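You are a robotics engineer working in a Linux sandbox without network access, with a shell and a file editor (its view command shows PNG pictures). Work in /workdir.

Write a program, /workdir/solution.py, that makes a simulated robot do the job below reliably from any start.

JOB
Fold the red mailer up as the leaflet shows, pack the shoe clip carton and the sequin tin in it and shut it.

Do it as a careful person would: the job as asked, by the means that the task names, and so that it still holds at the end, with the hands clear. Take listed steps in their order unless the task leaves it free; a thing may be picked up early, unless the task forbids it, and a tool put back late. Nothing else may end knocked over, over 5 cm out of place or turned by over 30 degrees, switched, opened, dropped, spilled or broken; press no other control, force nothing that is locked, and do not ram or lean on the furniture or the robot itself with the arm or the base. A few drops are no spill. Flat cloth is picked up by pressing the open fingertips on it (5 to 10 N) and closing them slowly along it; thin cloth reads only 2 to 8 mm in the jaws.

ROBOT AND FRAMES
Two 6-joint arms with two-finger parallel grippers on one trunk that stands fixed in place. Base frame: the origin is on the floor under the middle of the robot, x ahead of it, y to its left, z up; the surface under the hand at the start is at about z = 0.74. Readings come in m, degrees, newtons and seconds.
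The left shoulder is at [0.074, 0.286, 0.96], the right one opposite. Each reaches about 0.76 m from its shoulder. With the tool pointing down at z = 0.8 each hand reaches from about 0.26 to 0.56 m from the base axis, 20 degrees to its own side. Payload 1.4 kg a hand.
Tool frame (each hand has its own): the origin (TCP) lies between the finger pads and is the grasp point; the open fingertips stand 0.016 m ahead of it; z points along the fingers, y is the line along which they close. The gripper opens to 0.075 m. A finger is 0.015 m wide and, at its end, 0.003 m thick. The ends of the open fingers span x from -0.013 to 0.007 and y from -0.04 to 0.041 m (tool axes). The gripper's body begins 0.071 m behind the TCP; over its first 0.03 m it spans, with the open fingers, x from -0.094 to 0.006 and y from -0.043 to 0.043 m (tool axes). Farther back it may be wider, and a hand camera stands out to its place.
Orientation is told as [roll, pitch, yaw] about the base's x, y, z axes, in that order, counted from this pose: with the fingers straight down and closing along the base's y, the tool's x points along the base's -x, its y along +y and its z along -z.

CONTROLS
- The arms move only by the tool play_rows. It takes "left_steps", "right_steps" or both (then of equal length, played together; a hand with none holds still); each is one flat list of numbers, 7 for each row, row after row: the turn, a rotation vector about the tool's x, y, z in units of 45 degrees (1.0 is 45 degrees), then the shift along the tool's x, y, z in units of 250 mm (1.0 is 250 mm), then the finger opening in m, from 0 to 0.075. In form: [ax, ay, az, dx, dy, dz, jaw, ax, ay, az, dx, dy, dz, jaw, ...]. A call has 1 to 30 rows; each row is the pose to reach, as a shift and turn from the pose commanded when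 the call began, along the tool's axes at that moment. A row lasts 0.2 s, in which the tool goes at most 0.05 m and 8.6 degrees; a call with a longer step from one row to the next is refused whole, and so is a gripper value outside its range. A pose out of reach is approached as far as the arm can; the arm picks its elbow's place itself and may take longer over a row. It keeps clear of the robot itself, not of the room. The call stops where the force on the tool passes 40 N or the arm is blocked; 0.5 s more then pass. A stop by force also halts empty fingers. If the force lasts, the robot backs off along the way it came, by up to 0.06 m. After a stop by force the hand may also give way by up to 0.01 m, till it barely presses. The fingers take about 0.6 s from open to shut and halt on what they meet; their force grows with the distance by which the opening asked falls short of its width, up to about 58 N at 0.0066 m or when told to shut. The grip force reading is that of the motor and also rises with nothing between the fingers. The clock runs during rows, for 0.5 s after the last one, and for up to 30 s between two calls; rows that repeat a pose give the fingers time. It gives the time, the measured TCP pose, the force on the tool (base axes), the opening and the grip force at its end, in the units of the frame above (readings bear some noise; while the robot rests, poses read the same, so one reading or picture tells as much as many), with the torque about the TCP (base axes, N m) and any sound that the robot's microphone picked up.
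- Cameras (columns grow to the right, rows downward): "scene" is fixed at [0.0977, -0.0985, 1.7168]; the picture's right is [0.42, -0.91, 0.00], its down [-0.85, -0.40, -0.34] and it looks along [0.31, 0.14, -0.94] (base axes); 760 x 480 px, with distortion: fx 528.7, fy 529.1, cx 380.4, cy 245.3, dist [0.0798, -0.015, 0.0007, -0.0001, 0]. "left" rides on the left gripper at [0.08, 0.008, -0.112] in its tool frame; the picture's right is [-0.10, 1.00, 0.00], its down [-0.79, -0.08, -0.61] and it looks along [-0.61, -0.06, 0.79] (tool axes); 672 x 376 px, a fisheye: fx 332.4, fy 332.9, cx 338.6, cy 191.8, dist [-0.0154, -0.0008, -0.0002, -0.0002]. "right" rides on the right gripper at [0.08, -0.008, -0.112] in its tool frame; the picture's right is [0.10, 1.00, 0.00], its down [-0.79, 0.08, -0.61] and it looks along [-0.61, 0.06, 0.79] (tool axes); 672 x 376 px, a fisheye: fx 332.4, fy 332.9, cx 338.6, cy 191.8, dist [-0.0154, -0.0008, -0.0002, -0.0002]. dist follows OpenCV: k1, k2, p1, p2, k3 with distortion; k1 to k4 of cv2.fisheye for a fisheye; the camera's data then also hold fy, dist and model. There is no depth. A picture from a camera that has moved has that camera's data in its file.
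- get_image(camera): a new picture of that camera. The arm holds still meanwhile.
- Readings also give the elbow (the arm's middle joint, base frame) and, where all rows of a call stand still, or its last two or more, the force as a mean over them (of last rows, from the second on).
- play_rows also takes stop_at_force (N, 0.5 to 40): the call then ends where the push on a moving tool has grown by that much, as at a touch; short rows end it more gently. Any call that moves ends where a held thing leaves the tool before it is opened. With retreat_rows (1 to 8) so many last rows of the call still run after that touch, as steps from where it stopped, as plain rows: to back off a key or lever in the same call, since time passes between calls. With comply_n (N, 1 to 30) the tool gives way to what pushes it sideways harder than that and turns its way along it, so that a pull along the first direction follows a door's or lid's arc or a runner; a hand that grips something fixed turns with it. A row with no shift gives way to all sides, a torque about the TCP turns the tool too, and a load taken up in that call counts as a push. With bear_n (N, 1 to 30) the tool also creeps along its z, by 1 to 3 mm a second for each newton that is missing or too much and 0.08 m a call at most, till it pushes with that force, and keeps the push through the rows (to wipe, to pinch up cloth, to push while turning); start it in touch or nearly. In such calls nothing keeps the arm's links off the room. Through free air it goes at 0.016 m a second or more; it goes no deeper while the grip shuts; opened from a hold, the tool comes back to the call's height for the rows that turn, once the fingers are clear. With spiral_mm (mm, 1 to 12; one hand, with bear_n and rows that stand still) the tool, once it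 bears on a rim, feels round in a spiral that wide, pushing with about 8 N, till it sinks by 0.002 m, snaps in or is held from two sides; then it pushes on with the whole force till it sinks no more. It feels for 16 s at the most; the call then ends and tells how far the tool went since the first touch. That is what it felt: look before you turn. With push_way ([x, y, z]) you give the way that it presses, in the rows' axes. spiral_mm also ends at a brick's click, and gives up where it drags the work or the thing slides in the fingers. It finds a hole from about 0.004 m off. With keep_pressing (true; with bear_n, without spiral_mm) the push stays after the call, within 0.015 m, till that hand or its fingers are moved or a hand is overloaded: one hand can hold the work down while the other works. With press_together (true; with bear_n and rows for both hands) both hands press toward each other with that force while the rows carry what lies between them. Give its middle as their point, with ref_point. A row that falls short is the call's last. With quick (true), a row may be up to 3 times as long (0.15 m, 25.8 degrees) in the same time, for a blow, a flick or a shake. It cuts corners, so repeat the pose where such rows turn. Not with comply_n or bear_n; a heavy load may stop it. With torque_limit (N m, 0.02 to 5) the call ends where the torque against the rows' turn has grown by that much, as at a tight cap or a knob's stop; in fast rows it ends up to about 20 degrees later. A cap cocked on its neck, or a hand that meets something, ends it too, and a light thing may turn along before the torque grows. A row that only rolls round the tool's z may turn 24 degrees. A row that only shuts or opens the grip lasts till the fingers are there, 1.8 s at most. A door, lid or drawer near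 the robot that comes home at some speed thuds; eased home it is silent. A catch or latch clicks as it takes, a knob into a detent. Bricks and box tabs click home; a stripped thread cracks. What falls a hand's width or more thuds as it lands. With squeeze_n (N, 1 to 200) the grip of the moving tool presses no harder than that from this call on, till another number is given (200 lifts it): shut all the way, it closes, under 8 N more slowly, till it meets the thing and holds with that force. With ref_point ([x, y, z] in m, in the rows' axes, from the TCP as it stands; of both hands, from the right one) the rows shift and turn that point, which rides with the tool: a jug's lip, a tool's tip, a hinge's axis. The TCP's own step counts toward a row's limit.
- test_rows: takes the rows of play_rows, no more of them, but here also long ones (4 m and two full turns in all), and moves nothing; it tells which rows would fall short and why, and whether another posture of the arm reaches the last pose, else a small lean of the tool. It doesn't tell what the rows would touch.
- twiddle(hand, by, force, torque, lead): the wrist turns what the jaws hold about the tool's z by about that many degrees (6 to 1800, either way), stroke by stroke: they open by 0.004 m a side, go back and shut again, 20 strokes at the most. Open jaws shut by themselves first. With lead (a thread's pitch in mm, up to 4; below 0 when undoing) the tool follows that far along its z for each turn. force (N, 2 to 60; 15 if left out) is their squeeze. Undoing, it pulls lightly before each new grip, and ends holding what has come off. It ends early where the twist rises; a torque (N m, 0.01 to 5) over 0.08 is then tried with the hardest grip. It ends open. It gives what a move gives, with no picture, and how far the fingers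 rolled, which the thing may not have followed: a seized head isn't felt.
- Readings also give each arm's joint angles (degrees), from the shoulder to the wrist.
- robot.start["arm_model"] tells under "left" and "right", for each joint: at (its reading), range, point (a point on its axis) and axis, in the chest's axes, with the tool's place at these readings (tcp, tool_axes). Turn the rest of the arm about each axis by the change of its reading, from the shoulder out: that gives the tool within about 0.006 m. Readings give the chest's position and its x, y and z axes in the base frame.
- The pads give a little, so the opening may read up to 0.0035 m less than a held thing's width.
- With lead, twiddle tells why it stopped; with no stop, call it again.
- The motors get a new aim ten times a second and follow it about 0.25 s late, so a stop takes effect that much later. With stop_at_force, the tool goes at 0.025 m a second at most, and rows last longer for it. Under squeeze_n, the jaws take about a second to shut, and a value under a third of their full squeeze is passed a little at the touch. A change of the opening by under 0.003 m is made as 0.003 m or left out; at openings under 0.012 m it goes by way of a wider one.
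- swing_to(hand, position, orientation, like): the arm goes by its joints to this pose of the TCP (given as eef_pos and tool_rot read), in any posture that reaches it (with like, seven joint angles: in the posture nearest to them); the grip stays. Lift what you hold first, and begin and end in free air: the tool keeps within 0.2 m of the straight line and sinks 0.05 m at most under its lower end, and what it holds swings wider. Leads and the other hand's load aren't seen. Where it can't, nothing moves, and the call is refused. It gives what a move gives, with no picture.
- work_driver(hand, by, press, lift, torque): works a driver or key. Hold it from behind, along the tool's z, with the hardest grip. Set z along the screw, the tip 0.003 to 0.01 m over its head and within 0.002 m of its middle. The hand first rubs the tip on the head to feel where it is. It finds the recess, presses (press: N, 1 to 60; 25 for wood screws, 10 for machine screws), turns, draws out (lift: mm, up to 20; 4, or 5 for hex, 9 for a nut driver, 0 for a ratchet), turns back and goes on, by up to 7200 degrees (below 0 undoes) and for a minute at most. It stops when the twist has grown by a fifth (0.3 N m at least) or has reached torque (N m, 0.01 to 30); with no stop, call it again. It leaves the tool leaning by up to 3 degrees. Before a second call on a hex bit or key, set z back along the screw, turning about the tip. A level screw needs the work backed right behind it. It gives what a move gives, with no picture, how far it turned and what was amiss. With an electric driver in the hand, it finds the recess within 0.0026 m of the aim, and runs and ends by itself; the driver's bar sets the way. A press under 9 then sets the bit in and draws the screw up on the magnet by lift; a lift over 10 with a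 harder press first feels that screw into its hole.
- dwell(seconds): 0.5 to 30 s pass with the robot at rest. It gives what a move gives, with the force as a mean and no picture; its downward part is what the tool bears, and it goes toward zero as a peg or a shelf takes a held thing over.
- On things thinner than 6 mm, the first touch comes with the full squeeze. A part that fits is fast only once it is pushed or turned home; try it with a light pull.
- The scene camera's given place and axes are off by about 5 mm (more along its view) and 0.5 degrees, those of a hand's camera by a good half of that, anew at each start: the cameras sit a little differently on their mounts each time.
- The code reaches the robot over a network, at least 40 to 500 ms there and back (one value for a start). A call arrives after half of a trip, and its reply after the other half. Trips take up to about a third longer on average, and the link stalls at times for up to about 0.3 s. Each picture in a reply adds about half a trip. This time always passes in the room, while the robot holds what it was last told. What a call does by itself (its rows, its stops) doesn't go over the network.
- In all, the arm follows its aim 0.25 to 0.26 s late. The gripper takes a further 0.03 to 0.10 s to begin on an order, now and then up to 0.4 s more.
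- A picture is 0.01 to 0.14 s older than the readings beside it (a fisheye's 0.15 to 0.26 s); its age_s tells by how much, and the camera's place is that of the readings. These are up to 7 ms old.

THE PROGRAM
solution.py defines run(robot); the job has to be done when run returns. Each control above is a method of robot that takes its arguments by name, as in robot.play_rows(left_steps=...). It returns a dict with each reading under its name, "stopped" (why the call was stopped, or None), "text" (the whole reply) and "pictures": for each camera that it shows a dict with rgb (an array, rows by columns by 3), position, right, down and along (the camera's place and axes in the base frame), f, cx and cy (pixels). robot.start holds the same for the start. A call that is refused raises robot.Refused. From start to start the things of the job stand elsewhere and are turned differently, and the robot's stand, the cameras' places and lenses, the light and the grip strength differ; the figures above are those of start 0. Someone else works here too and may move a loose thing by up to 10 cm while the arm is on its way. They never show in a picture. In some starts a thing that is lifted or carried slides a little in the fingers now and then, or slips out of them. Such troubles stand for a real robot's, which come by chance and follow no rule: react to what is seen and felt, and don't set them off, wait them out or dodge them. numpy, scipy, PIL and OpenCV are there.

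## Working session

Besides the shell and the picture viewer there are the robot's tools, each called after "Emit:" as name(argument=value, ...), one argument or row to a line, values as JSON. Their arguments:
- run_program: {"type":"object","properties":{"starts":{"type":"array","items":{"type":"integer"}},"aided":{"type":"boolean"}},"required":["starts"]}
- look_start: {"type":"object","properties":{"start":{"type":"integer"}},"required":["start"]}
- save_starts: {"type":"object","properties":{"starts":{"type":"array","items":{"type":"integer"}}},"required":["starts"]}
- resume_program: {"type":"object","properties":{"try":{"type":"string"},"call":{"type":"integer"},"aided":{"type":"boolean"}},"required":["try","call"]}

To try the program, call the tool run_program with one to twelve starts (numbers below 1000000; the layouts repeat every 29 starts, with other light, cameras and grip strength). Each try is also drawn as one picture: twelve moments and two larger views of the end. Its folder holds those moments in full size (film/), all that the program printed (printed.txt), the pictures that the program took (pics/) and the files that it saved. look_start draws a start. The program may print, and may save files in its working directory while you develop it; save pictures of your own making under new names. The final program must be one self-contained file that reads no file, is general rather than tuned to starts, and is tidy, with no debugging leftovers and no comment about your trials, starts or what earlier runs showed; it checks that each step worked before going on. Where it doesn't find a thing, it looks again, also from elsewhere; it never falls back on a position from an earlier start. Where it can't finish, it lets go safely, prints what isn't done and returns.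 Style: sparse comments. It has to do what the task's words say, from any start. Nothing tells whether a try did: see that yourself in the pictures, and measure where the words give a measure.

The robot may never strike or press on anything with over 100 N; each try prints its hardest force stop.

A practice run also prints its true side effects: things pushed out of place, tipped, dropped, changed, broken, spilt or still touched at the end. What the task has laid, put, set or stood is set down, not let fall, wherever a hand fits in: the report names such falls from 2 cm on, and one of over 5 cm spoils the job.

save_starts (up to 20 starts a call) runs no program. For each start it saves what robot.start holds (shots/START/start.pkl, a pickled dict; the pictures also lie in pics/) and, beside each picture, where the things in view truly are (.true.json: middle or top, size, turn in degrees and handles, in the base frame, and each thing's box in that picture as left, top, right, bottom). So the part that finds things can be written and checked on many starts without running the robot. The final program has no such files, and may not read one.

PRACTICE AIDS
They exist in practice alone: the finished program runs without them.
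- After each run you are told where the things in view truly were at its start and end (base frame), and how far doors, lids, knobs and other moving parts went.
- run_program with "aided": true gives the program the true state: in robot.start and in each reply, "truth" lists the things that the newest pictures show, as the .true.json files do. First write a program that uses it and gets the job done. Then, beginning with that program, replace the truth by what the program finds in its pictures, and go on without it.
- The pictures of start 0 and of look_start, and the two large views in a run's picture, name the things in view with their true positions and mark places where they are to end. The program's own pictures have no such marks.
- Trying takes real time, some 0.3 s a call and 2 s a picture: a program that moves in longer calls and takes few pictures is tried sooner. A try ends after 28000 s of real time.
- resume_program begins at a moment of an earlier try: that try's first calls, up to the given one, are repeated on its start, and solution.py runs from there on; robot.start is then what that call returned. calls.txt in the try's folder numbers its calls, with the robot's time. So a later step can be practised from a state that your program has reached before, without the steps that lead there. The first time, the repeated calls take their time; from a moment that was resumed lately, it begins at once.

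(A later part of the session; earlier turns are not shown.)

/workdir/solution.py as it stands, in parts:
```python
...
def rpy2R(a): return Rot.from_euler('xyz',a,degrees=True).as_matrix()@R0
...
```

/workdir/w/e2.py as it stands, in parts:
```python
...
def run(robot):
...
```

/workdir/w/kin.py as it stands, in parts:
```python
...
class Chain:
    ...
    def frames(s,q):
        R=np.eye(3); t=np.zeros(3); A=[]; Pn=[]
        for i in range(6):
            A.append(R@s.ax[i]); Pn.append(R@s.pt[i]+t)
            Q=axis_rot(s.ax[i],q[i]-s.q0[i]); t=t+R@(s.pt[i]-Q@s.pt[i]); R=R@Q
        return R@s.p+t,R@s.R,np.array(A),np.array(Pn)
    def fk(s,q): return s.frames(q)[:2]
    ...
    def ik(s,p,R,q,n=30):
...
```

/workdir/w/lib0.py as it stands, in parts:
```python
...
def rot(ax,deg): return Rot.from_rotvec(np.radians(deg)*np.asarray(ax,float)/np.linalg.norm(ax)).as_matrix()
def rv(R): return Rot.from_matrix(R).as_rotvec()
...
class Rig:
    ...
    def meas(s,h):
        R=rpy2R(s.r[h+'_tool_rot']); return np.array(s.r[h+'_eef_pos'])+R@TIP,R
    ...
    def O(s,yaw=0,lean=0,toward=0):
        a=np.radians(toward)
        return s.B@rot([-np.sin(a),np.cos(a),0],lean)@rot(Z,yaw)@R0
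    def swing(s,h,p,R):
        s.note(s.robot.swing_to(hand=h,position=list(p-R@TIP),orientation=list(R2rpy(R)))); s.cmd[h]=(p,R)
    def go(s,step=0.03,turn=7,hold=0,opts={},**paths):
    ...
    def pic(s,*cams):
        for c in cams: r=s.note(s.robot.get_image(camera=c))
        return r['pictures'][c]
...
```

```bash
cd /workdir; cat > w/vis0.py <<'E'
from scipy.ndimage import map_coordinates
def project(p,q):
    if p['model']=='fisheye':
        r=np.hypot(q[:,0],q[:,1])+1e-12; t=np.arctan2(r,q[:,2]); k=p['dist']
        s=t*(1+t*t*(k[0]+t*t*(k[1]+t*t*(k[2]+t*t*k[3]))))/r; x,y=q[:,0]*s,q[:,1]*s
    else:
        z=np.maximum(q[:,2],1e-3); a,b=q[:,0]/z,q[:,1]/z; r2=np.minimum(a*a+b*b,3); k=p['dist']
        s=1+r2*(k[0]+r2*(k[1]+r2*k[4]))
        x=a*s+2*k[2]*a*b+k[3]*(r2+2*a*a); y=b*s+k[2]*(r2+2*b*b)+2*k[3]*a*b
    return np.c_[p['f']*x+p['cx'],p['fy']*y+p['cy']]
def campose(p): return np.array(p['position']),Rot.from_matrix(np.array([p['right'],p['down'],p['along']]).T).as_matrix()
HALF=[(-110,11),(-110,85),None,(-108.5,88),(-107,108),(-92,131),(-58,131),None,(-55.5,127),(-54.5,92),None,(-52,92),(-52,147),None,(-48,150),(-46,211.5),(-11,211.5),None,(11,211.5),(46,211.5),(48,150),None,(52,147),(52,92),None,(54.5,92),(55.5,127),None,(58,131),(92,131),(107,108),(108.5,88),None,(114,90),(122,103),(138,116),(160,126.5),(186,126.5),(202,80),None,(212,73),(245,72),(257,65),(263,52),(263,0)]
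def outline(HALF=HALF,ds=4):
    P=[];T=[];I=[]
    for i,(a,b) in enumerate(zip(HALF[:-1],HALF[1:])):
        if a is None or b is None: continue
        a,b=np.array(a,float),np.array(b,float); L=np.linalg.norm(b-a); n=max(1,int(L/ds))
        for f in (np.arange(n)+.5)/n:
            P.append(a+(b-a)*f); d=(b-a)/L; T.append([-d[1],d[0]]); I.append(i)
    P,T=np.array(P),np.array(T)
    return np.r_[P,P*[1,-1]],np.r_[T,T*[1,-1]],np.r_[I,I]
def fit_flat(p,o,B,HALF=HALF):
    im=p['rgb'].astype(np.float32); red=im[...,0]-im[...,1]*1.6; val=im.max(2)
    m=(im[...,1]<0.55*im[...,0])&(im[...,0]>60)
    P,N,I=outline(HALF); P=o+np.c_[P,np.full(len(P),2.7)]@B.T/1000; N=np.c_[N,0*N[:,0]]@B.T
    c,C=campose(p)
    for W in (40,40,30,30,20,20,10,10,5,5,3,3,3):
        uv=project(p,(P-c)@C); Tn=np.cross(Z,N)
        t=project(p,(P+Tn*1e-3-c)@C)-uv; t/=np.linalg.norm(t,axis=1)[:,None]; n=np.c_[t[:,1],-t[:,0]]
        n*=np.sign(((project(p,(P+N*1e-3-c)@C)-uv)*n).sum(1))[:,None]
        s=np.arange(-W-2,W+2.1,.5); S=uv[:,None]+s[None,:,None]*n[:,None]
        f=map_coordinates(np.clip(red,0,None),[S[...,1],S[...,0]],order=1,cval=np.nan)
        b=map_coordinates(val,[S[...,1],S[...,0]],order=1,cval=0)
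        gr=np.nan_to_num(f[:,:-4]-f[:,4:]); gr[:,:-6]*=(b[:,10:]>80); k=(gr*(1-.3*np.abs(s[2:-2])/W)).argmax(1); i=np.arange(len(k))
        ok=(gr[i,k]>25)&(k>0)&(k<gr.shape[1]-1); k=np.clip(k,1,gr.shape[1]-2)
        a,bb,cc=gr[i,k-1],gr[i,k],gr[i,k+1]; d=s[2:-2][k]+.5*np.clip(.5*(a-cc)/(a-2*bb+cc-1e-9),-1,1)
        J=[]
        for j in range(6):
            e=np.zeros(6); e[j]=1e-4
            J.append(((project(p,(P-c-e[:3])@(Rot.from_rotvec(e[3:]).as_matrix()@C))-uv)*n).sum(1)/1e-4)
        J=np.array(J).T[ok]; d0=d; d=d[ok]; x=np.zeros(6)
        for _ in range(6):
            w=1/(1+((d-J@x)/max(.7,W/5))**2); x=np.linalg.solve(J.T@(J*w[:,None])+np.diag([1e4]*3+[300]*3)*W/3,J.T@(w*d))
        c=c+x[:3]; C=Rot.from_rotvec(x[3:]).as_matrix()@C
    mm=d0/((project(p,(P+N*1e-3-(c))@C)-project(p,(P-c)@C))*n).sum(1)
    return c,C,ok.sum(),np.median(np.abs(d-J@x)),(I[ok],mm[ok])
E
cat > w/an3.py <<'E'
for f in('lib0','kin','vis0'): exec(open(f'w/{f}.py').read())
import pickle
np.set_printoptions(precision=1)
res=[];out={}
for run in('005_start9','005_start27'):
    log,pics,st,tr=pickle.load(open(f'runs/{run}/log.pkl','rb'))
    m=tr['red mailer']; o=np.array([*m['centre'][:2],.74]); B=rot(Z,m['yaw']+90)
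    for hh in('left','right'):
      for h,p,(tp,R),q in pics:
        if h!=hh: continue
        c0,C0=campose(p); c,C,n,e,rr=fit_flat(p,o,B)
        D=C@C0.T; tip=c+D@(tp-c0)
        print(run[4:],h[0],n,'%.2f'%e,'cam',(c-c0)*1e3,'tip',(tip-tp)*1e3,'rot',np.degrees(rv(D)),'rot_tool',R.T@np.degrees(rv(D)),'q',np.degrees(q).round(0))
        if e<.6: res.append(rr); out.setdefault((run,h),[]).append((q,tp,R,tip,D@R,p,c,C,o,B))
pickle.dump(out,open('w/poses.pkl','wb'))
I=np.concatenate([r[0] for r in res]); D=np.concatenate([r[1] for r in res])
print([(HALF[i],round(float(np.median(D[I==i])),1)) for i in np.unique(I)])
E
python3 w/an3.py
```

```text
start9 l 204 0.30 cam [6.7 1.3 6.4] tip [-2.8 -1.8  1.3] rot [-0.7  4.2 -1.3] rot_tool [-2.8  3.5  0.1] q [ -1.  26. 113.  37.  76.  48.]
start9 l 251 0.33 cam [6.5 5.4 3.5] tip [-2.3  4.2 -2.8] rot [ 0.   4.2 -0.8] rot_tool [-2.4  3.6  0.3] q [  7.   8. 127.  36.  83.  43.]
start9 l 283 0.35 cam [7.9 1.1 8.9] tip [-1.8 -0.3  2.6] rot [ 0.   4.3 -1. ] rot_tool [-2.   3.8 -0.8] q [  2.  13. 131.  29.  67.  32.]
start9 l 266 0.32 cam [9.  1.9 7.8] tip [-0.1 -0.9  3.9] rot [-0.7  3.7 -1.1] rot_tool [-1.5  3.6 -0.3] q [  0.  33. 102.  48.  69.  32.]
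start9 l 255 0.29 cam [6.8 4.7 7. ] tip [-2.8  3.4  0.5] rot [-0.1  4.3 -0.7] rot_tool [-0.   4.4 -0.5] q [  6.  26. 117.  32.  74.   8.]
start9 l 278 0.35 cam [8.8 3.2 9.5] tip [-0.6  4.8  3.8] rot [ 1.1  4.  -0.8] rot_tool [-2.1  3.7 -0.2] q [ 13.  23. 121.  34.  77.  28.]
start9 l 275 0.31 cam [7.5 4.7 6.4] tip [-2.9  5.1  0.6] rot [ 0.7  4.4 -1. ] rot_tool [2.5 3.7 0.8] q [ 16.  30. 104.  40.  88. -26.]
start9 l 212 0.29 cam [5.5 3.7 4.7] tip [-3.2  4.  -0.7] rot [ 0.9  4.2 -1.2] rot_tool [-3.2  3.   0.7] q [13. 31. 94. 48. 84. 50.]
start9 l 267 0.33 cam [ 9.1  1.8 10.1] tip [-1.3  2.7  5.1] rot [ 0.8  4.3 -1. ] rot_tool [-2.1  3.9  0.1] q [ 11.  26. 112.  45.  78.  28.]
start9 l 265 0.26 cam [9.1 1.9 7.8] tip [ 0.7 -1.1  4.3] rot [-0.8  3.5 -1. ] rot_tool [ 0.1  3.6 -0.8] q [ -3.  32. 101.  52.  61.   8.]
start9 r 185 0.23 cam [-15.    2.3   5.2] tip [-3.9  3.  13. ] rot [ 1.1 -5.  -1.1] rot_tool [-4.1 -3.  -1.1] q [12. 39. 89. 39. 66. 56.]
start9 r 283 0.34 cam [-15.7   1.4  -0.2] tip [-7.7  2.6  9.3] rot [ 2.1 -4.3 -1.3] rot_tool [ 1.2 -4.8 -0.9] q [ 24.  21. 111.  31.  64. -12.]
start9 r 192 0.33 cam [-17.2   2.9  -2.8] tip [-5.   4.1  5.6] rot [ 1.4 -5.3 -1.2] rot_tool [-2.2 -5.  -0.9] q [13. 57. 48. 74. 68. 22.]
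start9 r 259 0.39 cam [-19.1   5.8  -2.7] tip [-7.8  7.1  6.3] rot [ 2.  -4.7 -1.9] rot_tool [ 1.6 -5.   1.3] q [ 24.  55.  56.  61.  84. -15.]
start9 r 227 0.40 cam [-16.1   7.1   4.5] tip [-7.4  7.8 14.4] rot [ 1.6 -4.6 -1.1] rot_tool [-2.  -4.5 -0.8] q [ 21.  18. 122.  21.  70.  30.]
start9 r 276 0.38 cam [-16.8   3.1  -4.3] tip [-4.3  5.1  3.1] rot [ 1.8 -4.9 -1.7] rot_tool [-0.2 -5.5 -0.4] q [23. 41. 80. 62. 68.  3.]
start9 r 278 0.28 cam [-18.4   5.   -4.3] tip [-6.2  7.3  3.6] rot [ 1.9 -5.  -1.4] rot_tool [ 1.  -5.4  0.7] q [ 19.  46.  74.  62.  82. -11.]
start9 r 246 0.41 cam [-14.2   4.6  -1.5] tip [-4.   6.3  8.3] rot [ 2.1 -4.8 -1.3] rot_tool [-1.4 -5.2 -0. ] q [ 24.  26. 108.  35.  76.  18.]
start9 r 314 0.37 cam [-17.8   2.7  -0.4] tip [-7.   4.8  6.8] rot [ 1.8 -4.7 -1.4] rot_tool [ 2.8 -4.4 -0.1] q [ 21.  36.  91.  49.  74. -31.]
start9 r 272 0.41 cam [-15.2   3.5  -1.5] tip [-3.3  4.5  5.9] rot [ 1.4 -4.8 -1.6] rot_tool [-0.5 -5.3 -0.3] q [ 20.  35. 101.  46.  69.   8.]
start27 l 197 0.28 cam [-6.6  7.9  6. ] tip [-2.   0.4  7.7] rot [-1.9 -1.7 -2.5] rot_tool [2.2 0.6 2.8] q [ 7. 44. 81. 50. 76. 50.]
start27 l 256 0.25 cam [-4.6 10.4  2.5] tip [-1.7  2.4  4. ] rot [-2.  -1.2 -2.4] rot_tool [2.3 0.3 2.4] q [ 14.  28. 101.  44.  83.  42.]
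start27 l 262 0.28 cam [-4.9 10.1  2.8] tip [-2.3  2.5  6.8] rot [-1.8 -1.9 -2.4] rot_tool [ 2.2 -0.   2.9] q [ 10.  30. 105.  37.  68.  33.]
start27 l 258 0.26 cam [-3.9  9.4  2.8] tip [0.5 1.4 6.5] rot [-2.4 -2.2 -2. ] rot_tool [ 2.6 -0.2  2.9] q [ 8. 53. 66. 64. 68. 33.]
start27 l 266 0.32 cam [-1.2 11.7  0.6] tip [-0.9  4.3  4.4] rot [-2.1 -1.2 -2.2] rot_tool [ 2.1 -0.7  2.3] q [12. 44. 87. 44. 75.  8.]
start27 l 256 0.37 cam [-2.7  8.5  5. ] tip [-1.4  2.2  7.2] rot [-1.6 -1.  -2. ] rot_tool [ 1.6 -0.3  2.2] q [18. 42. 91. 45. 77. 27.]
start27 l 308 0.28 cam [ 2.5  8.1 -0.4] tip [-0.9  1.3  2.7] rot [-2.  -0.2 -2.7] rot_tool [ 1.5 -1.7  2.4] q [ 20.  51.  67.  55.  87. -28.]
start27 l 207 0.38 cam [-5.2  7.4  3.9] tip [-2.3  0.1  5.1] rot [-1.5 -1.  -2.7] rot_tool [1.8 0.4 2.7] q [18. 55. 50. 67. 83. 49.]
start27 l 258 0.37 cam [-2.1  7.2  5.6] tip [-0.8  1.   7.1] rot [-1.7 -0.8 -1.9] rot_tool [ 1.5 -0.2  2.2] q [16. 45. 80. 58. 78. 27.]
start27 l 248 0.23 cam [-2.5  9.5  0.4] tip [0.7 2.7 6.3] rot [-2.3 -2.6 -1.7] rot_tool [ 2.2 -1.2  3. ] q [ 6. 52. 64. 67. 60. 10.]
start27 r 188 0.28 cam [ 2.2 -5.4  3.4] tip [-0.2 -2.3  1.9] rot [0.9 1.1 0.8] rot_tool [ 0.3  1.5 -0.1] q [ 4. 46. 77. 46. 66. 53.]
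start27 r 292 0.34 cam [ 1.8 -5.7  0. ] tip [-0.8 -3.3  0.8] rot [1.3 1.3 0.5] rot_tool [-1.8  0.4  0.4] q [ 14.  26. 104.  36.  64. -17.]
start27 r 210 0.36 cam [-3.5 -6.  -0.3] tip [-5. -2. -0.] rot [1.5 0.5 0.7] rot_tool [-1.3  1.  -0.3] q [ 4. 71. 23. 81. 68. 18.]
start27 r 261 0.40 cam [ 1.6 -5.4 -0.5] tip [-2.8 -2.3 -1.2] rot [1.3 1.9 0.4] rot_tool [-2.2  0.8 -0. ] q [ 15.  62.  47.  65.  84. -19.]
start27 r 222 0.32 cam [ 3.5 -5.5  0.4] tip [ 0.6 -1.5 -0.6] rot [1.1 1.1 1.1] rot_tool [-1.   1.6 -0.3] q [ 10.  23. 117.  24.  67.  23.]
start27 r 298 0.37 cam [ 4.5 -6.2  1.5] tip [ 2.8 -2.8  3. ] rot [ 1.7  0.8 -0. ] rot_tool [-1.9  0.3  0.1] q [14. 44. 74. 64. 67. -2.]
start27 r 283 0.27 cam [ 2.5 -3.8  0.9] tip [-1.5  0.9  1.1] rot [1.8 1.6 0.6] rot_tool [-2.4  0.6 -0.4] q [ 10.  50.  66.  63.  82. -16.]
start27 r 261 0.36 cam [ 3.6 -6.8  0.8] tip [ 0.5 -3.4 -0.3] rot [1.1 1.3 0.7] rot_tool [-1.3  1.4 -0.2] q [ 14.  30. 105.  36.  74.  12.]
start27 r 316 0.32 cam [ 2.2 -5.4 -0.5] tip [-0.8 -2.3  1.2] rot [1.6 1.4 0.3] rot_tool [-2.1 -0.3  0.2] q [ 11.  40.  84.  51.  74. -37.]
start27 r 261 0.33 cam [ 4.6 -5.4  3.3] tip [ 1.9 -2.3  3.4] rot [1.4 1.2 0.1] rot_tool [-1.6  1.   0.2] q [10. 40. 94. 48. 69.  3.]
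[((-110, 11), -0.1), ((-108.5, 88), -0.7), ((-107, 108), 0.1), ((-92, 131), 1.2), ((-55.5, 127), -0.4), ((-52, 92), 0.5), ((-48, 150), -0.2), ((-46, 211.5), -0.1), ((11, 211.5), -0.1), ((46, 211.5), -0.0), ((52, 147), 0.3), ((54.5, 92), -0.1), ((58, 131), 1.3), ((92, 131), 0.1), ((107, 108), -0.7), ((114, 90), -2.7), ((122, 103), -1.8), ((138, 116), 0.7), ((160, 126.5), 0.0), ((186, 126.5), 0.1), ((212, 73), -0.7), ((245, 72), 0.3), ((257, 65), 0.2), ((263, 52), -0.3)]
```

```bash
cd /workdir; cat > w/an4.py <<'E'
for f in('lib0','kin','vis0'): exec(open(f'w/{f}.py').read())
import pickle
from scipy.optimize import least_squares
np.set_printoptions(precision=1)
out=pickle.load(open('w/poses.pkl','rb'))
for (run,h),L in out.items():
    log,pics,st,tr=pickle.load(open(f'runs/{run}/log.pkl','rb')); ch=Chain(st,h)
    dw=[e for i,e in enumerate(log) if e['tag']=='dwell' and log[i+1]['tag']!='dwell']
    sg=[np.sign(e[h][0]-e[h][1]) for e in dw]
    def grav(q):
        p,R,A,Pn=ch.frames(q); ms=[(1.5,(Pn[1]+Pn[2])/2,1),(1.0,(Pn[2]+Pn[3])/2,2),(.4,Pn[4],3),(1.0,(Pn[5]*.6+p*.4),5)]
        return np.array([sum(A[j]@np.cross(c-Pn[j],-9.81*m*Z) for m,c,k in ms if k>=j) for j in range(6)])
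    for mode in range(4):
        def res(x,full=False):
            r=[]
            for (q,tp,R,tip,Rt,p,c,C,o,B),s_ in zip(L,sg):
                q=ch.ik(tp,R,q)[0]
                c0,C0=campose(p); cl=R.T@(c0-tp); Cl=R.T@C0
                g=grav(q)
                pp,RR=ch.fk(q+np.radians(x[:6]+x[12:18]*g*(mode in(1,3))+x[18:24]*s_*(mode>=2)))
                cc=pp+RR@(cl+x[6:9]/1e3); CC=RR@rot(x[9:12]+1e-9,np.linalg.norm(x[9:12]))@Cl
                D=C@CC.T; r.append(np.r_[(c+D@(pp-cc)-pp)*1e3,np.degrees(rv(D))*4])
            if full: return np.array(r)
            return np.r_[np.ravel(r),x[:6]/4,x[6:9]/3,x[9:12]/.4,x[12:18]/.5,x[18:]/.5]
        x=least_squares(res,np.zeros(24)).x; r=res(x,True)
        print(run[4:],h[0],mode,'rms',np.sqrt((r**2).mean(0)),'off',x[:6],'cam',x[6:12],'flex',np.round(x[12:18]*10,1),'bl',np.round(x[18:]*10,1))
E
python3 w/an4.py
```

```text
start9 l 0 rms [1.7 1.9 1.9 1.3 0.8 0.7] off [-0.6  2.5 -4.8  6.7 -0.4 -1.6] cam [-0.5 -0.6  4.6 -0.1  0.1  0. ] flex [0. 0. 0. 0. 0. 0.] bl [0. 0. 0. 0. 0. 0.]
start9 l 1 rms [1.2 1.9 1.7 1.3 0.8 0.8] off [-0.5  4.3 -5.2  6.6 -0.1 -1.5] cam [ 0.1 -0.3  2.9  0.   0.   0. ] flex [-0.  -1.9  0.6  3.1 -6.   0.1] bl [0. 0. 0. 0. 0. 0.]
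start9 l 2 rms [1.5 1.3 1.9 1.2 0.6 0.3] off [-0.8  2.6 -5.   6.8 -0.4 -1.7] cam [-0.  -1.2  4.5 -0.1  0.1  0.1] flex [ 0.  0. -0. -0. -0.  0.] bl [-2.4 -0.3  0.6 -1.6 -0.1 -0.5]
start9 l 3 rms [1.  1.3 1.5 1.3 0.8 0.4] off [-0.7  4.4 -6.   6.6 -0.1 -1.6] cam [ 0.5 -1.   2.9  0.1  0.1  0.1] flex [ 0.  -1.9  2.4  2.  -4.9  0. ] bl [-2.5  0.4  0.6 -1.6 -0.3 -0.5]
start9 r 0 rms [3.9 2.8 2.9 1.7 1.4 1.4] off [ 0.4 -3.   5.  -6.3  0.1  1.7] cam [ 8.5  4.9 -5.3 -0.  -1.1 -0.2] flex [0. 0. 0. 0. 0. 0.] bl [0. 0. 0. 0. 0. 0.]
start9 r 1 rms [3.  2.3 1.7 1.6 2.4 1.1] off [ 0.4 -7.7  3.8 -6.4  0.   1.8] cam [ 4.8  3.4  0.9  0.1 -0.6 -0.1] flex [-0.   2.8  6.  -1.4  5.4  1.5] bl [0. 0. 0. 0. 0. 0.]
start9 r 2 rms [3.3 2.6 2.2 1.6 2.1 0.8] off [ 0.3 -4.7  5.8 -6.   0.1  1.7] cam [ 5.7  4.   0.8  0.  -0.8 -0.1] flex [-0.  0.  0. -0. -0.  0.] bl [-0.5  5.4  2.  -0.3 -0.6 -2.2]
start9 r 3 rms [2.9 2.4 1.7 1.5 2.3 0.8] off [ 0.4 -8.3  3.7 -6.3  0.   1.8] cam [ 4.9  3.5  1.1  0.  -0.6 -0.1] flex [ 0.   3.5  5.9 -0.9  3.6  0.5] bl [-0.4 -1.4 -0.5 -0.4 -0.7 -2. ]
start27 l 0 rms [0.7 1.1 1.1 1.3 0.8 0.7] off [-0.7 -0.6  0.9 -0.9 -1.8 -3. ] cam [ 2.2 -0.1 -3.3  0.2 -0.4  0. ] flex [0. 0. 0. 0. 0. 0.] bl [0. 0. 0. 0. 0. 0.]
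start27 l 1 rms [0.6 1.2 1.  1.3 0.8 0.7] off [-0.7 -1.   0.4 -1.  -1.8 -3. ] cam [ 1.9  0.  -3.1  0.2 -0.3  0. ] flex [ 0.   0.2  1.6  1.1 -0.2  0.6] bl [0. 0. 0. 0. 0. 0.]
start27 l 2 rms [0.5 0.6 1.1 1.3 0.6 0.7] off [-0.8 -0.5  0.9 -0.9 -1.7 -3.1] cam [ 2.4 -0.4 -3.8  0.3 -0.4  0.1] flex [-0. -0. -0. -0.  0. -0.] bl [-1.7 -0.2  0.1 -0.5 -0.2  0.2]
start27 l 3 rms [0.4 0.6 1.  1.3 0.7 0.7] off [-0.8 -1.2 -0.  -1.1 -1.7 -3. ] cam [ 2.  -0.3 -3.7  0.3 -0.3  0.1] flex [0.  0.5 2.5 0.2 0.4 0.5] bl [-1.7 -0.6  0.2 -0.4 -0.3  0.1]
start27 r 0 rms [1.1 1.3 1.3 0.5 0.9 1. ] off [-0.6  1.6 -1.9  1.9 -1.5 -1.2] cam [ 0.8 -0.4 -2.7 -0.2 -0.4  0. ] flex [0. 0. 0. 0. 0. 0.] bl [0. 0. 0. 0. 0. 0.]
start27 r 1 rms [0.8 1.3 1.  0.5 0.8 1. ] off [-0.7  2.8 -3.   1.9 -1.7 -1.2] cam [ 1.5  0.  -3.7 -0.2 -0.4 -0. ] flex [ 0.  -0.9  1.6  2.4  3.5  1.3] bl [0. 0. 0. 0. 0. 0.]
start27 r 2 rms [0.9 0.9 0.6 0.4 0.9 0.9] off [-0.8  1.8 -2.   2.1 -1.6 -1.3] cam [ 0.7  0.4 -2.5 -0.2 -0.4 -0. ] flex [ 0.  0. -0.  0.  0.  0.] bl [-1.3 -1.8  0.1 -0.8 -0.4  0.1]
start27 r 3 rms [0.9 0.9 0.6 0.4 0.9 0.9] off [-0.8  1.4 -1.6  2.2 -1.6 -1.4] cam [ 0.6  0.4 -1.9 -0.2 -0.4 -0. ] flex [-0.   0.3 -0.9  1.3  2.1  1.4] bl [-1.3 -2.   0.1 -0.9 -0.4  0.2]
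```

```bash
cd /workdir; cat > w/e3.py <<'E'
import pickle
def run(robot):
    g=Rig(robot); g.B=np.eye(3); g.o=np.array([0.38,0,0.74]); P,O=g.P,g.O
    g.swing('right',P(0,-200,150),O(0)); g.swing('left',P(0,150,170),O(-90,45,90))
    g.go(left=[(P(0,40,200),)],right=[(P(0,-90,170),O(0),0.0)],hold=4)
    pics=[]
    def shot(*c):
        for h in c: pics.append((h,g.pic(h),g.meas('left'),g.meas('right'),g.r['left_width'],g.r['right_width']))
    shot('left','right')
    g.go(right=[(P(0,-90,170),O(0),0.075)],hold=4); shot('left','right')
    g.go(right=[(P(0,-120,170),O(-90),0.075)],hold=4); shot('left')
    g.go(right=[(P(0,-120,170),O(-90),0.0)],hold=4); shot('left')
    g.go(left=[(P(0,120,240),)],right=[(P(0,-150,130),O(-90),0.0)],hold=4); shot('left')
    g.go(right=[(P(0,-150,130),O(0),0.0)],hold=4); shot('left')
    pickle.dump((pics,robot.start),open('log.pkl','wb'))
E
cat w/lib0.py w/kin.py w/e3.py > solution.py
```

```text
(no output)
```

Emit:
run_program(
  starts=[27],
)

```text
start 27: the program ran to its end; ended at 21 s after 16 calls; force stops 0; side effects: none; picture: runs/006_start27/film.png
truly, at the start (base frame, m): red mailer middle [0.446, -0.019, 0.741], turned -91.0 degrees; shoe clip carton middle [0.442, -0.406, 0.748], turned -102.0 degrees; red mailer inside top [0.45, -0.02, 0.743], turned -91.0 degrees; sequin tin middle [0.474, 0.296, 0.748], turned -107.0 degrees; red mailer right front ear middle [0.365, -0.126, 0.741], turned to -0.0 degrees (shut 90.0, open 0.0); red mailer right wall top middle [0.444, -0.17, 0.741], turned to -0.0 degrees (shut 90.0, open 0.0); red mailer right inner wall middle [0.444, -0.202, 0.741], turned to -0.0 degrees (shut 90.0, open 0.0); red mailer right outer wall middle [0.445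, -0.137, 0.741], turned to -0.0 degrees (shut 90.0, open 0.0); red mailer front wall middle [0.365, -0.018, 0.741], turned to 0.0 degrees (shut 90.0, open 0.0); red mailer right back ear middle [0.524, -0.128, 0.741], turned to 0.0 degrees (shut 90.0, open 0.0); red mailer back wall middle [0.527, -0.02, 0.741], turned to -0.0 degrees (shut 90.0, open 0.0); red mailer right lid wing middle [0.605, -0.12, 0.741], turned to 0.0 degrees (shut 90.0, open 0.0); red mailer left front ear middle [0.368, 0.089, 0.741], turned to -0.0 degrees (shut 90.0, open 0.0); red mailer left outer wall middle [0.447, 0.099, 0.741], turned to -0.0 degrees (shut 90.0, open 0.0); red mailer lid middle [0.606, -0.021, 0.741], turned to -0.0 degrees (shut 90.0, open 0.0); red mailer left back ear middle [0.527, 0.087, 0.741], turned to 0.0 degrees (shut 90.0, open 0.0)
truly, at the end (base frame, m): red mailer middle [0.446, -0.019, 0.741], turned -91.0 degrees; shoe clip carton middle [0.442, -0.406, 0.748], turned -102.0 degrees; red mailer inside top [0.45, -0.02, 0.743], turned -91.0 degrees; sequin tin middle [0.474, 0.296, 0.748], turned -107.0 degrees; red mailer right front ear middle [0.365, -0.126, 0.741], turned to -0.0 degrees (shut 90.0, open 0.0); red mailer right wall top middle [0.444, -0.17, 0.741], turned to -0.0 degrees (shut 90.0, open 0.0); red mailer right outer wall middle [0.445, -0.137, 0.741], turned to -0.0 degrees (shut 90.0, open 0.0); red mailer right inner wall middle [0.444, -0.202, 0.741], turned to -0.0 degrees (shut 90.0, open 0.0); red mailer front wall middle [0.365, -0.018, 0.741], turned to 0.0 degrees (shut 90.0, open 0.0); red mailer right back ear middle [0.524, -0.128, 0.741], turned to 0.0 degrees (shut 90.0, open 0.0); red mailer left front ear middle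 [0.368, 0.089, 0.741], turned to -0.0 degrees (shut 90.0, open 0.0); red mailer left wall top middle [0.448, 0.131, 0.741], turned to -0.0 degrees (shut 90.0, open 0.0); red mailer back wall middle [0.527, -0.02, 0.741], turned to -0.0 degrees (shut 90.0, open 0.0); red mailer left inner wall middle [0.448, 0.163, 0.741], turned to -0.0 degrees (shut 90.0, open 0.0); red mailer left outer wall middle [0.447, 0.099, 0.741], turned to -0.0 degrees (shut 90.0, open 0.0); red mailer right lid wing middle [0.605, -0.12, 0.741], turned to 0.0 degrees (shut 90.0, open 0.0)
truly, parts that move: red mailer right front ear turns from 90 (shut) to 0 (open) degrees: -0 at the start, -0 to -0 on the way, -0 at the end; red mailer right wall top turns from 90 (shut) to 0 (open) degrees: -0 at the start, -0 to -0 on the way, -0 at the end; red mailer right inner wall turns from 90 (shut) to 0 (open) degrees: -0 at the start, -0 to -0 on the way, -0 at the end; red mailer right outer wall turns from 90 (shut) to 0 (open) degrees: -0 at the start, -0 to -0 on the way, -0 at the end; red mailer front wall turns from 90 (shut) to 0 (open) degrees: 0 at the start, 0 to 0 on the way, 0 at the end; red mailer right back ear turns from 90 (shut) to 0 (open) degrees: 0 at the start, 0 to 0 on the way, 0 at the end; red mailer back wall turns from 90 (shut) to 0 (open) degrees: -0 at the start, -0 to -0 on the way, -0 at the end; red mailer right lid wing turns from 90 (shut) to 0 (open) degrees: 0 at the start, 0 to 0 on the way, 0 at the end
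```

```bash
cd /workdir; python3 -c "
import cv2,numpy as np,pickle
pics,st=pickle.load(open('runs/006_start27/log.pkl','rb'))
im=[(255*(p[1]['rgb'][...,::-1]/255.)**.55).astype(np.uint8) for p in pics if p[0]=='left']
cv2.imwrite('w/v.png',np.vstack([np.hstack(im[0:2]),np.hstack(im[2:4]),np.hstack(im[4:6])]))"
```

```text
(no output)
```

View /workdir/w/v.png

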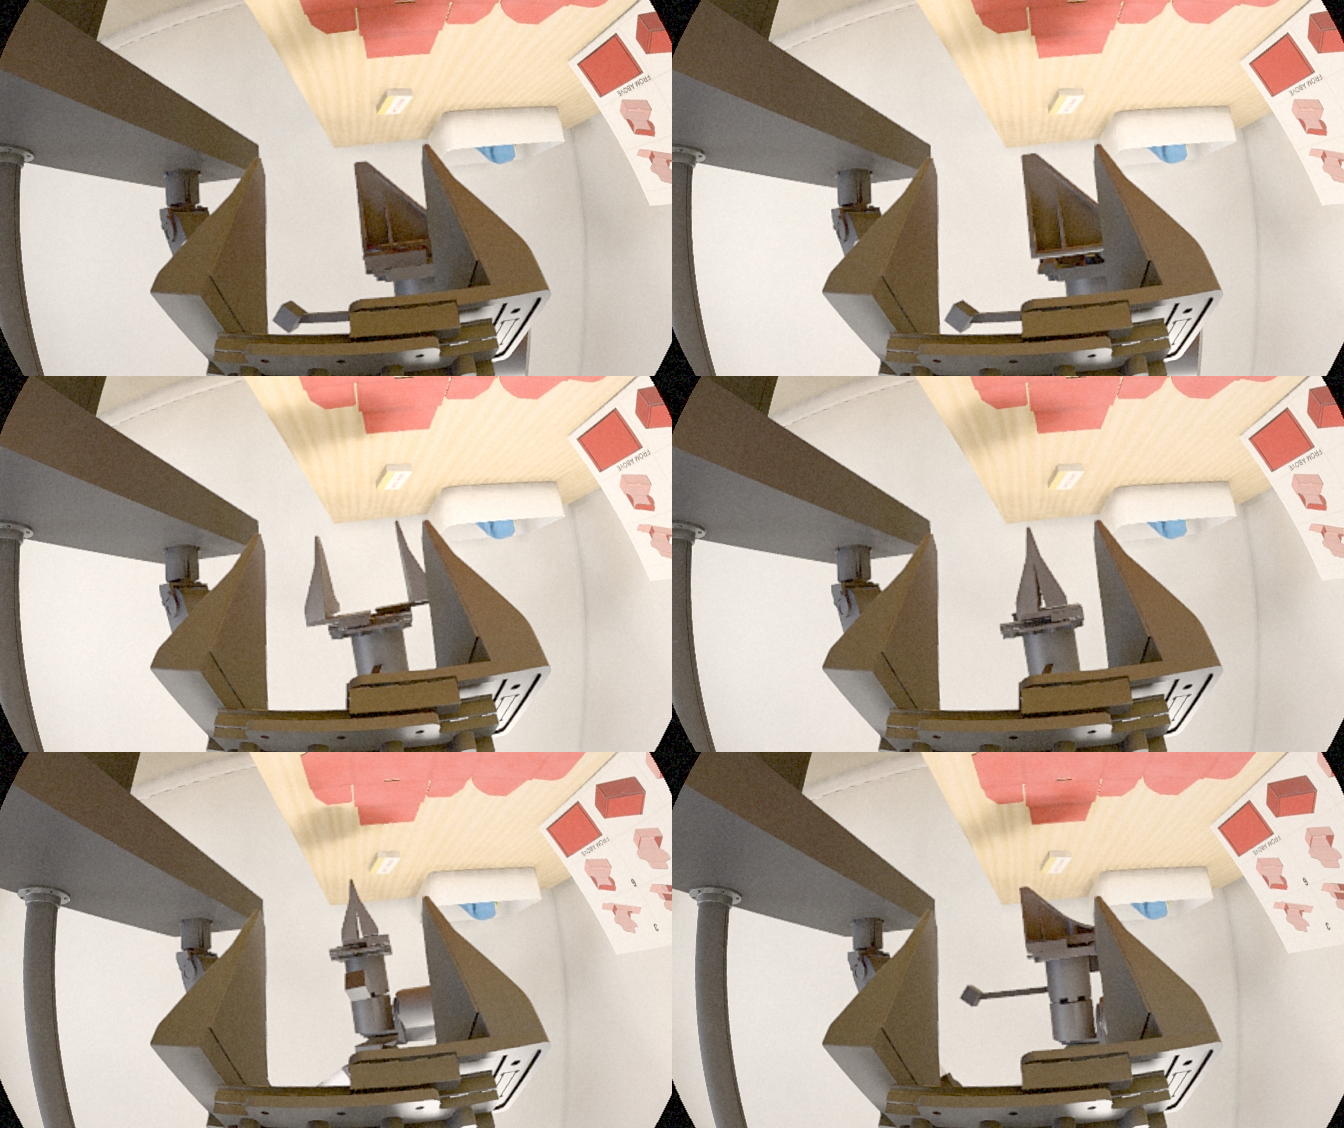

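```bash
cd /workdir; cat > w/an5.py <<'E'
for f in('lib0','kin','vis0'): exec(open(f'w/{f}.py').read())
import pickle
pics,st=pickle.load(open('runs/006_start27/log.pkl','rb'))
L=[p for p in pics if p[0]=='left']
def rect(e,plane,off,a0,a1,z0,z1,sc):
    p=e[1]; tp,R=e[3]; c,C=campose(p); t0=tp-R@TIP
    A,Zz=np.meshgrid(np.arange(a0,a1,1/sc),np.arange(z0,z1,1/sc))
    Q=np.stack([A,0*A+off,Zz] if plane=='xz' else [0*A+off,A,Zz],-1).reshape(-1,3)/1000
    uv=project(p,(t0+Q@R.T-c)@C).reshape(*A.shape,2).astype(np.float32)
    im=cv2.remap((255*(p['rgb'][...,::-1]/255.)**.55).astype(np.uint8),uv[...,0],uv[...,1],cv2.INTER_CUBIC)
    for a in range(a0,a1,20): 
        x=int((a-a0)*sc); im[:,x]=im[:,x]//2+np.array([0,100,0],np.uint8); cv2.putText(im,str(a),(x+1,12),0,.35,(255,0,0))
    for z in range(z0,z1,20):
        y=int((z-z0)*sc); im[y]=im[y]//2+np.array([0,100,0],np.uint8); cv2.putText(im,str(z),(1,y-1),0,.35,(255,0,0))
    return im
a=np.hstack([rect(L[1],'xz',39,-80,40,-100,40,4),rect(L[3],'yz',4,-60,60,-100,40,4),rect(L[2],'yz',4,-60,60,-100,40,4)])
b=np.hstack([rect(L[5],'xz',0,-140,140,-260,40,2),rect(L[4],'yz',-20,-140,140,-260,40,2)])
b=np.hstack([b,np.zeros((b.shape[0],a.shape[1]-b.shape[1],3),np.uint8)])
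cv2.imwrite('w/v.png',np.vstack([a,b]))
E
python3 w/an5.py
```

```text
(no output)
```

View /workdir/w/v.png

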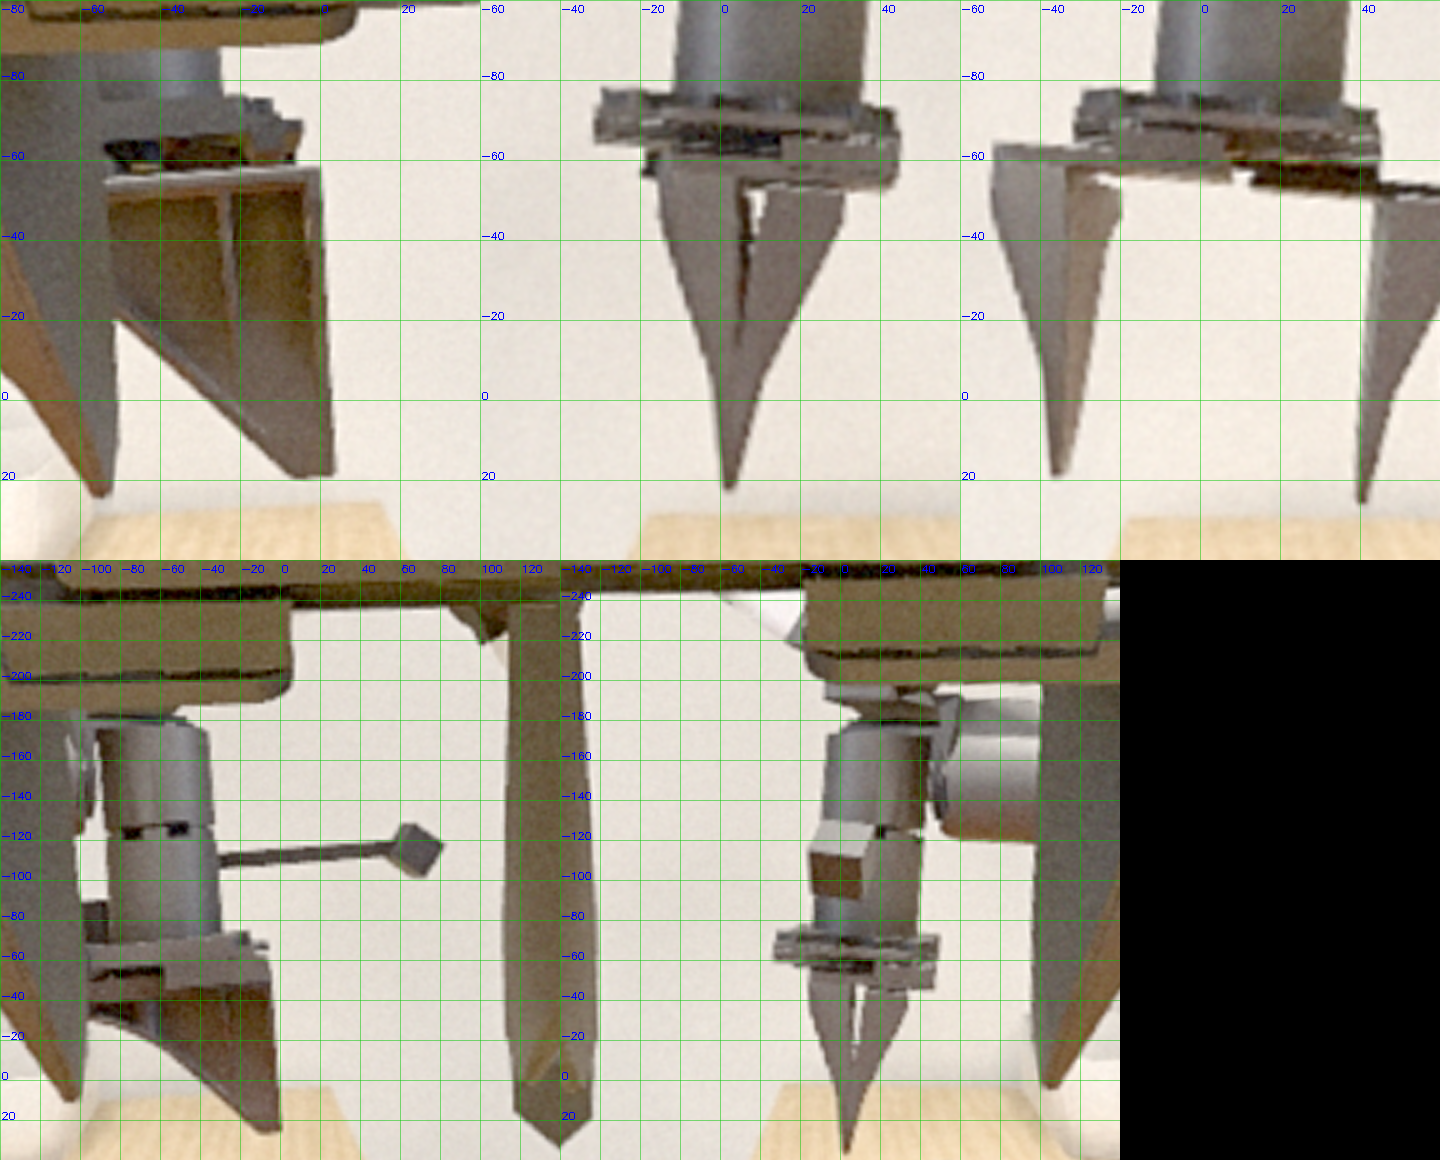

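```bash
cd /workdir; ls -l --time-style=full-iso runs/005_*/solution.py runs/005_*/film.png runs/005_*/log.pkl runs/004*/solution.py runs/004*/film.png | cut -c30-; cat > w/an6.py <<'E'
for f in('lib0','kin','vis0'): exec(open(f'w/{f}.py').read())
import pickle
ims=[]
for s in (9,27,7,21):
    st=pickle.load(open(f'shots/{s}/start.pkl','rb')); row=[]
    for h in('left','right'):
        p=st['pictures'][h]; R=rpy2R(st[h+'_tool_rot']); t0=np.array(st[h+'_eef_pos']); c,C=campose(p)
        if s==9: print(h,(R.T@(c-t0)*1e3).round(2),(R.T@C).round(4).tolist())
        for sg in(-1,1):
            uv=project(p,(t0+np.array([[.006,sg*.0375,.016],[-.005,sg*.0375,.016]])@R.T-c)@C); x,y=uv[0].round().astype(int)
            im=cv2.resize((255*(p['rgb'][y-15:y+35,x-25:x+25,::-1]/255.)**.7).astype(np.uint8),None,fx=5,fy=5,interpolation=cv2.INTER_CUBIC)
            for a in uv: cv2.circle(im,(int((a[0]-x+25.5)*5),int((a[1]-y+15.5)*5)),2,(0,255,0),-1)
            row.append(im)
    ims.append(np.hstack(row))
cv2.imwrite('w/v.png',np.vstack(ims))
E
python3 w/an6.py
```

```text
8658 1970-01-01 00:00:00.000000000 +0000 runs/004_start9/film.png
5169 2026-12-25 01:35:46.861318608 +0000 runs/004_start9/solution.py
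7121 1970-01-01 00:00:00.000000000 +0000 runs/005_start27/film.png
2422 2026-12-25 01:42:16.243414619 +0000 runs/005_start27/log.pkl
6905 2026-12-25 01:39:40.910155493 +0000 runs/005_start27/solution.py
6641 1970-01-01 00:00:00.000000000 +0000 runs/005_start9/film.png
2158 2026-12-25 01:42:50.495416064 +0000 runs/005_start9/log.pkl
6905 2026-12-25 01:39:45.303408253 +0000 runs/005_start9/solution.py
left [  79.9    7.9 -111.7] [[-0.0981, -0.7878, -0.6081], [0.9952, -0.0784, -0.0591], [-0.0011, -0.611, 0.7917]]
right [  79.5   -7.8 -111.7] [[0.0973, -0.7875, -0.6086], [0.9953, 0.0764, 0.0603], [-0.001, -0.6116, 0.7912]]
```

View /workdir/w/v.png

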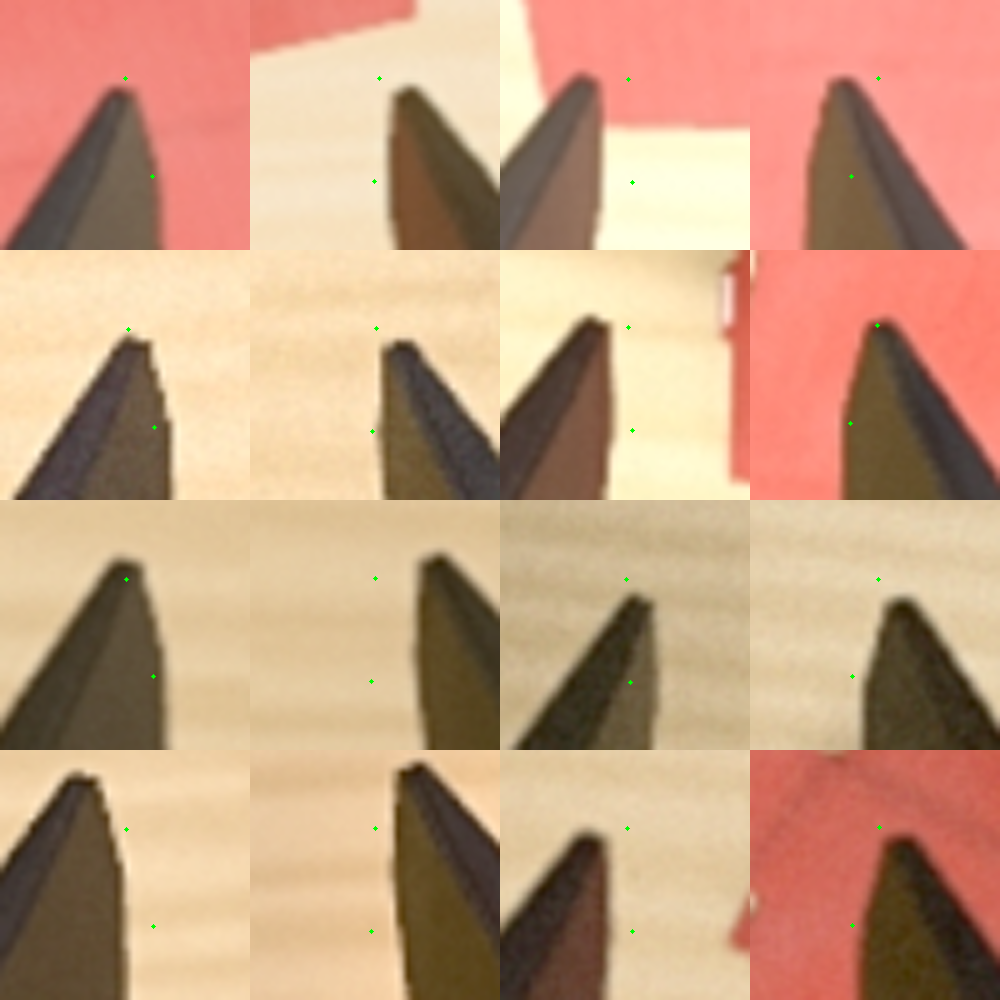

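```bash
cd /workdir; cat > w/an7.py <<'E'
for f in('lib0','kin','vis0'): exec(open(f'w/{f}.py').read())
import pickle
from scipy.optimize import least_squares
def apex(rgb,uv):
    x,y=np.round(uv).astype(int); w=rgb[y-28:y+32,x-28:x+28].max(2).astype(np.float32)
    w=cv2.resize(w,None,fx=4,fy=4,interpolation=cv2.INTER_CUBIC)
    lo,hi=np.percentile(w[-40:],8),np.percentile(w[:60],25)
    if hi-lo<40: return None
    n,lab=cv2.connectedComponents((w<(lo+hi)/2).astype(np.uint8))
    k=np.bincount(lab[-1],minlength=2)[1:].argmax()+1; ys,xs=np.nonzero(lab==k); top=ys.min()
    span=xs[ys==top+8]
    if top<4 or len(span)>50: return None
    return np.array([x-28+(span.mean()+.5)/4-.5,y-28+top/4-.5])
for h in('left','right'):
  D=[];M=[]
  for s in range(29):
    st=pickle.load(open(f'shots/{s}/start.pkl','rb'))
    p=st['pictures'][h]; R=rpy2R(st[h+'_tool_rot']); t0=np.array(st[h+'_eef_pos']); c,C=campose(p)
    c=R.T@(c-t0); C=R.T@C; M.append(np.r_[c*1e3,np.degrees(rv(C))])
    uv=project(p,(np.array([[.006,-.0385,.016],[.006,.0385,.016]])-c)@C)
    a=[apex(p['rgb'],u) for u in uv]
    if a[0] is None or a[1] is None: continue
    r=least_squares(lambda x:(project(p,(np.array([[.006,-.0385,.016],[.006,.0385,.016]])+x/1e3-c)@C)-a).ravel(),np.zeros(3))
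    D.append(np.r_[r.x,r.fun[1]])
  D=np.array(D); print(h,len(D),D.mean(0).round(2),np.median(D,0),D.std(0),np.mean(M,0).round(3).tolist(),np.std(M,0))
E
python3 w/an7.py
```

```text
left 27 [ 3.  -0.1 -4.4  0.1] [ 2.3  0.  -3.8  0. ] [3.3 2.2 4.6 1.9] [80.116, 7.835, -111.606, -28.448, -31.374, 91.769] [0.2 0.2 0.2 0.1 0.1 0.1]
right 28 [ 1.5 -0.3 -3.9  0. ] [ 1.  -0.4 -3.7 -0. ] [3.3 1.7 3.1 0.3] [79.893, -7.842, -111.605, -30.566, -27.716, 81.085] [0.3 0.3 0.2 0.1 0.1 0.1]
```

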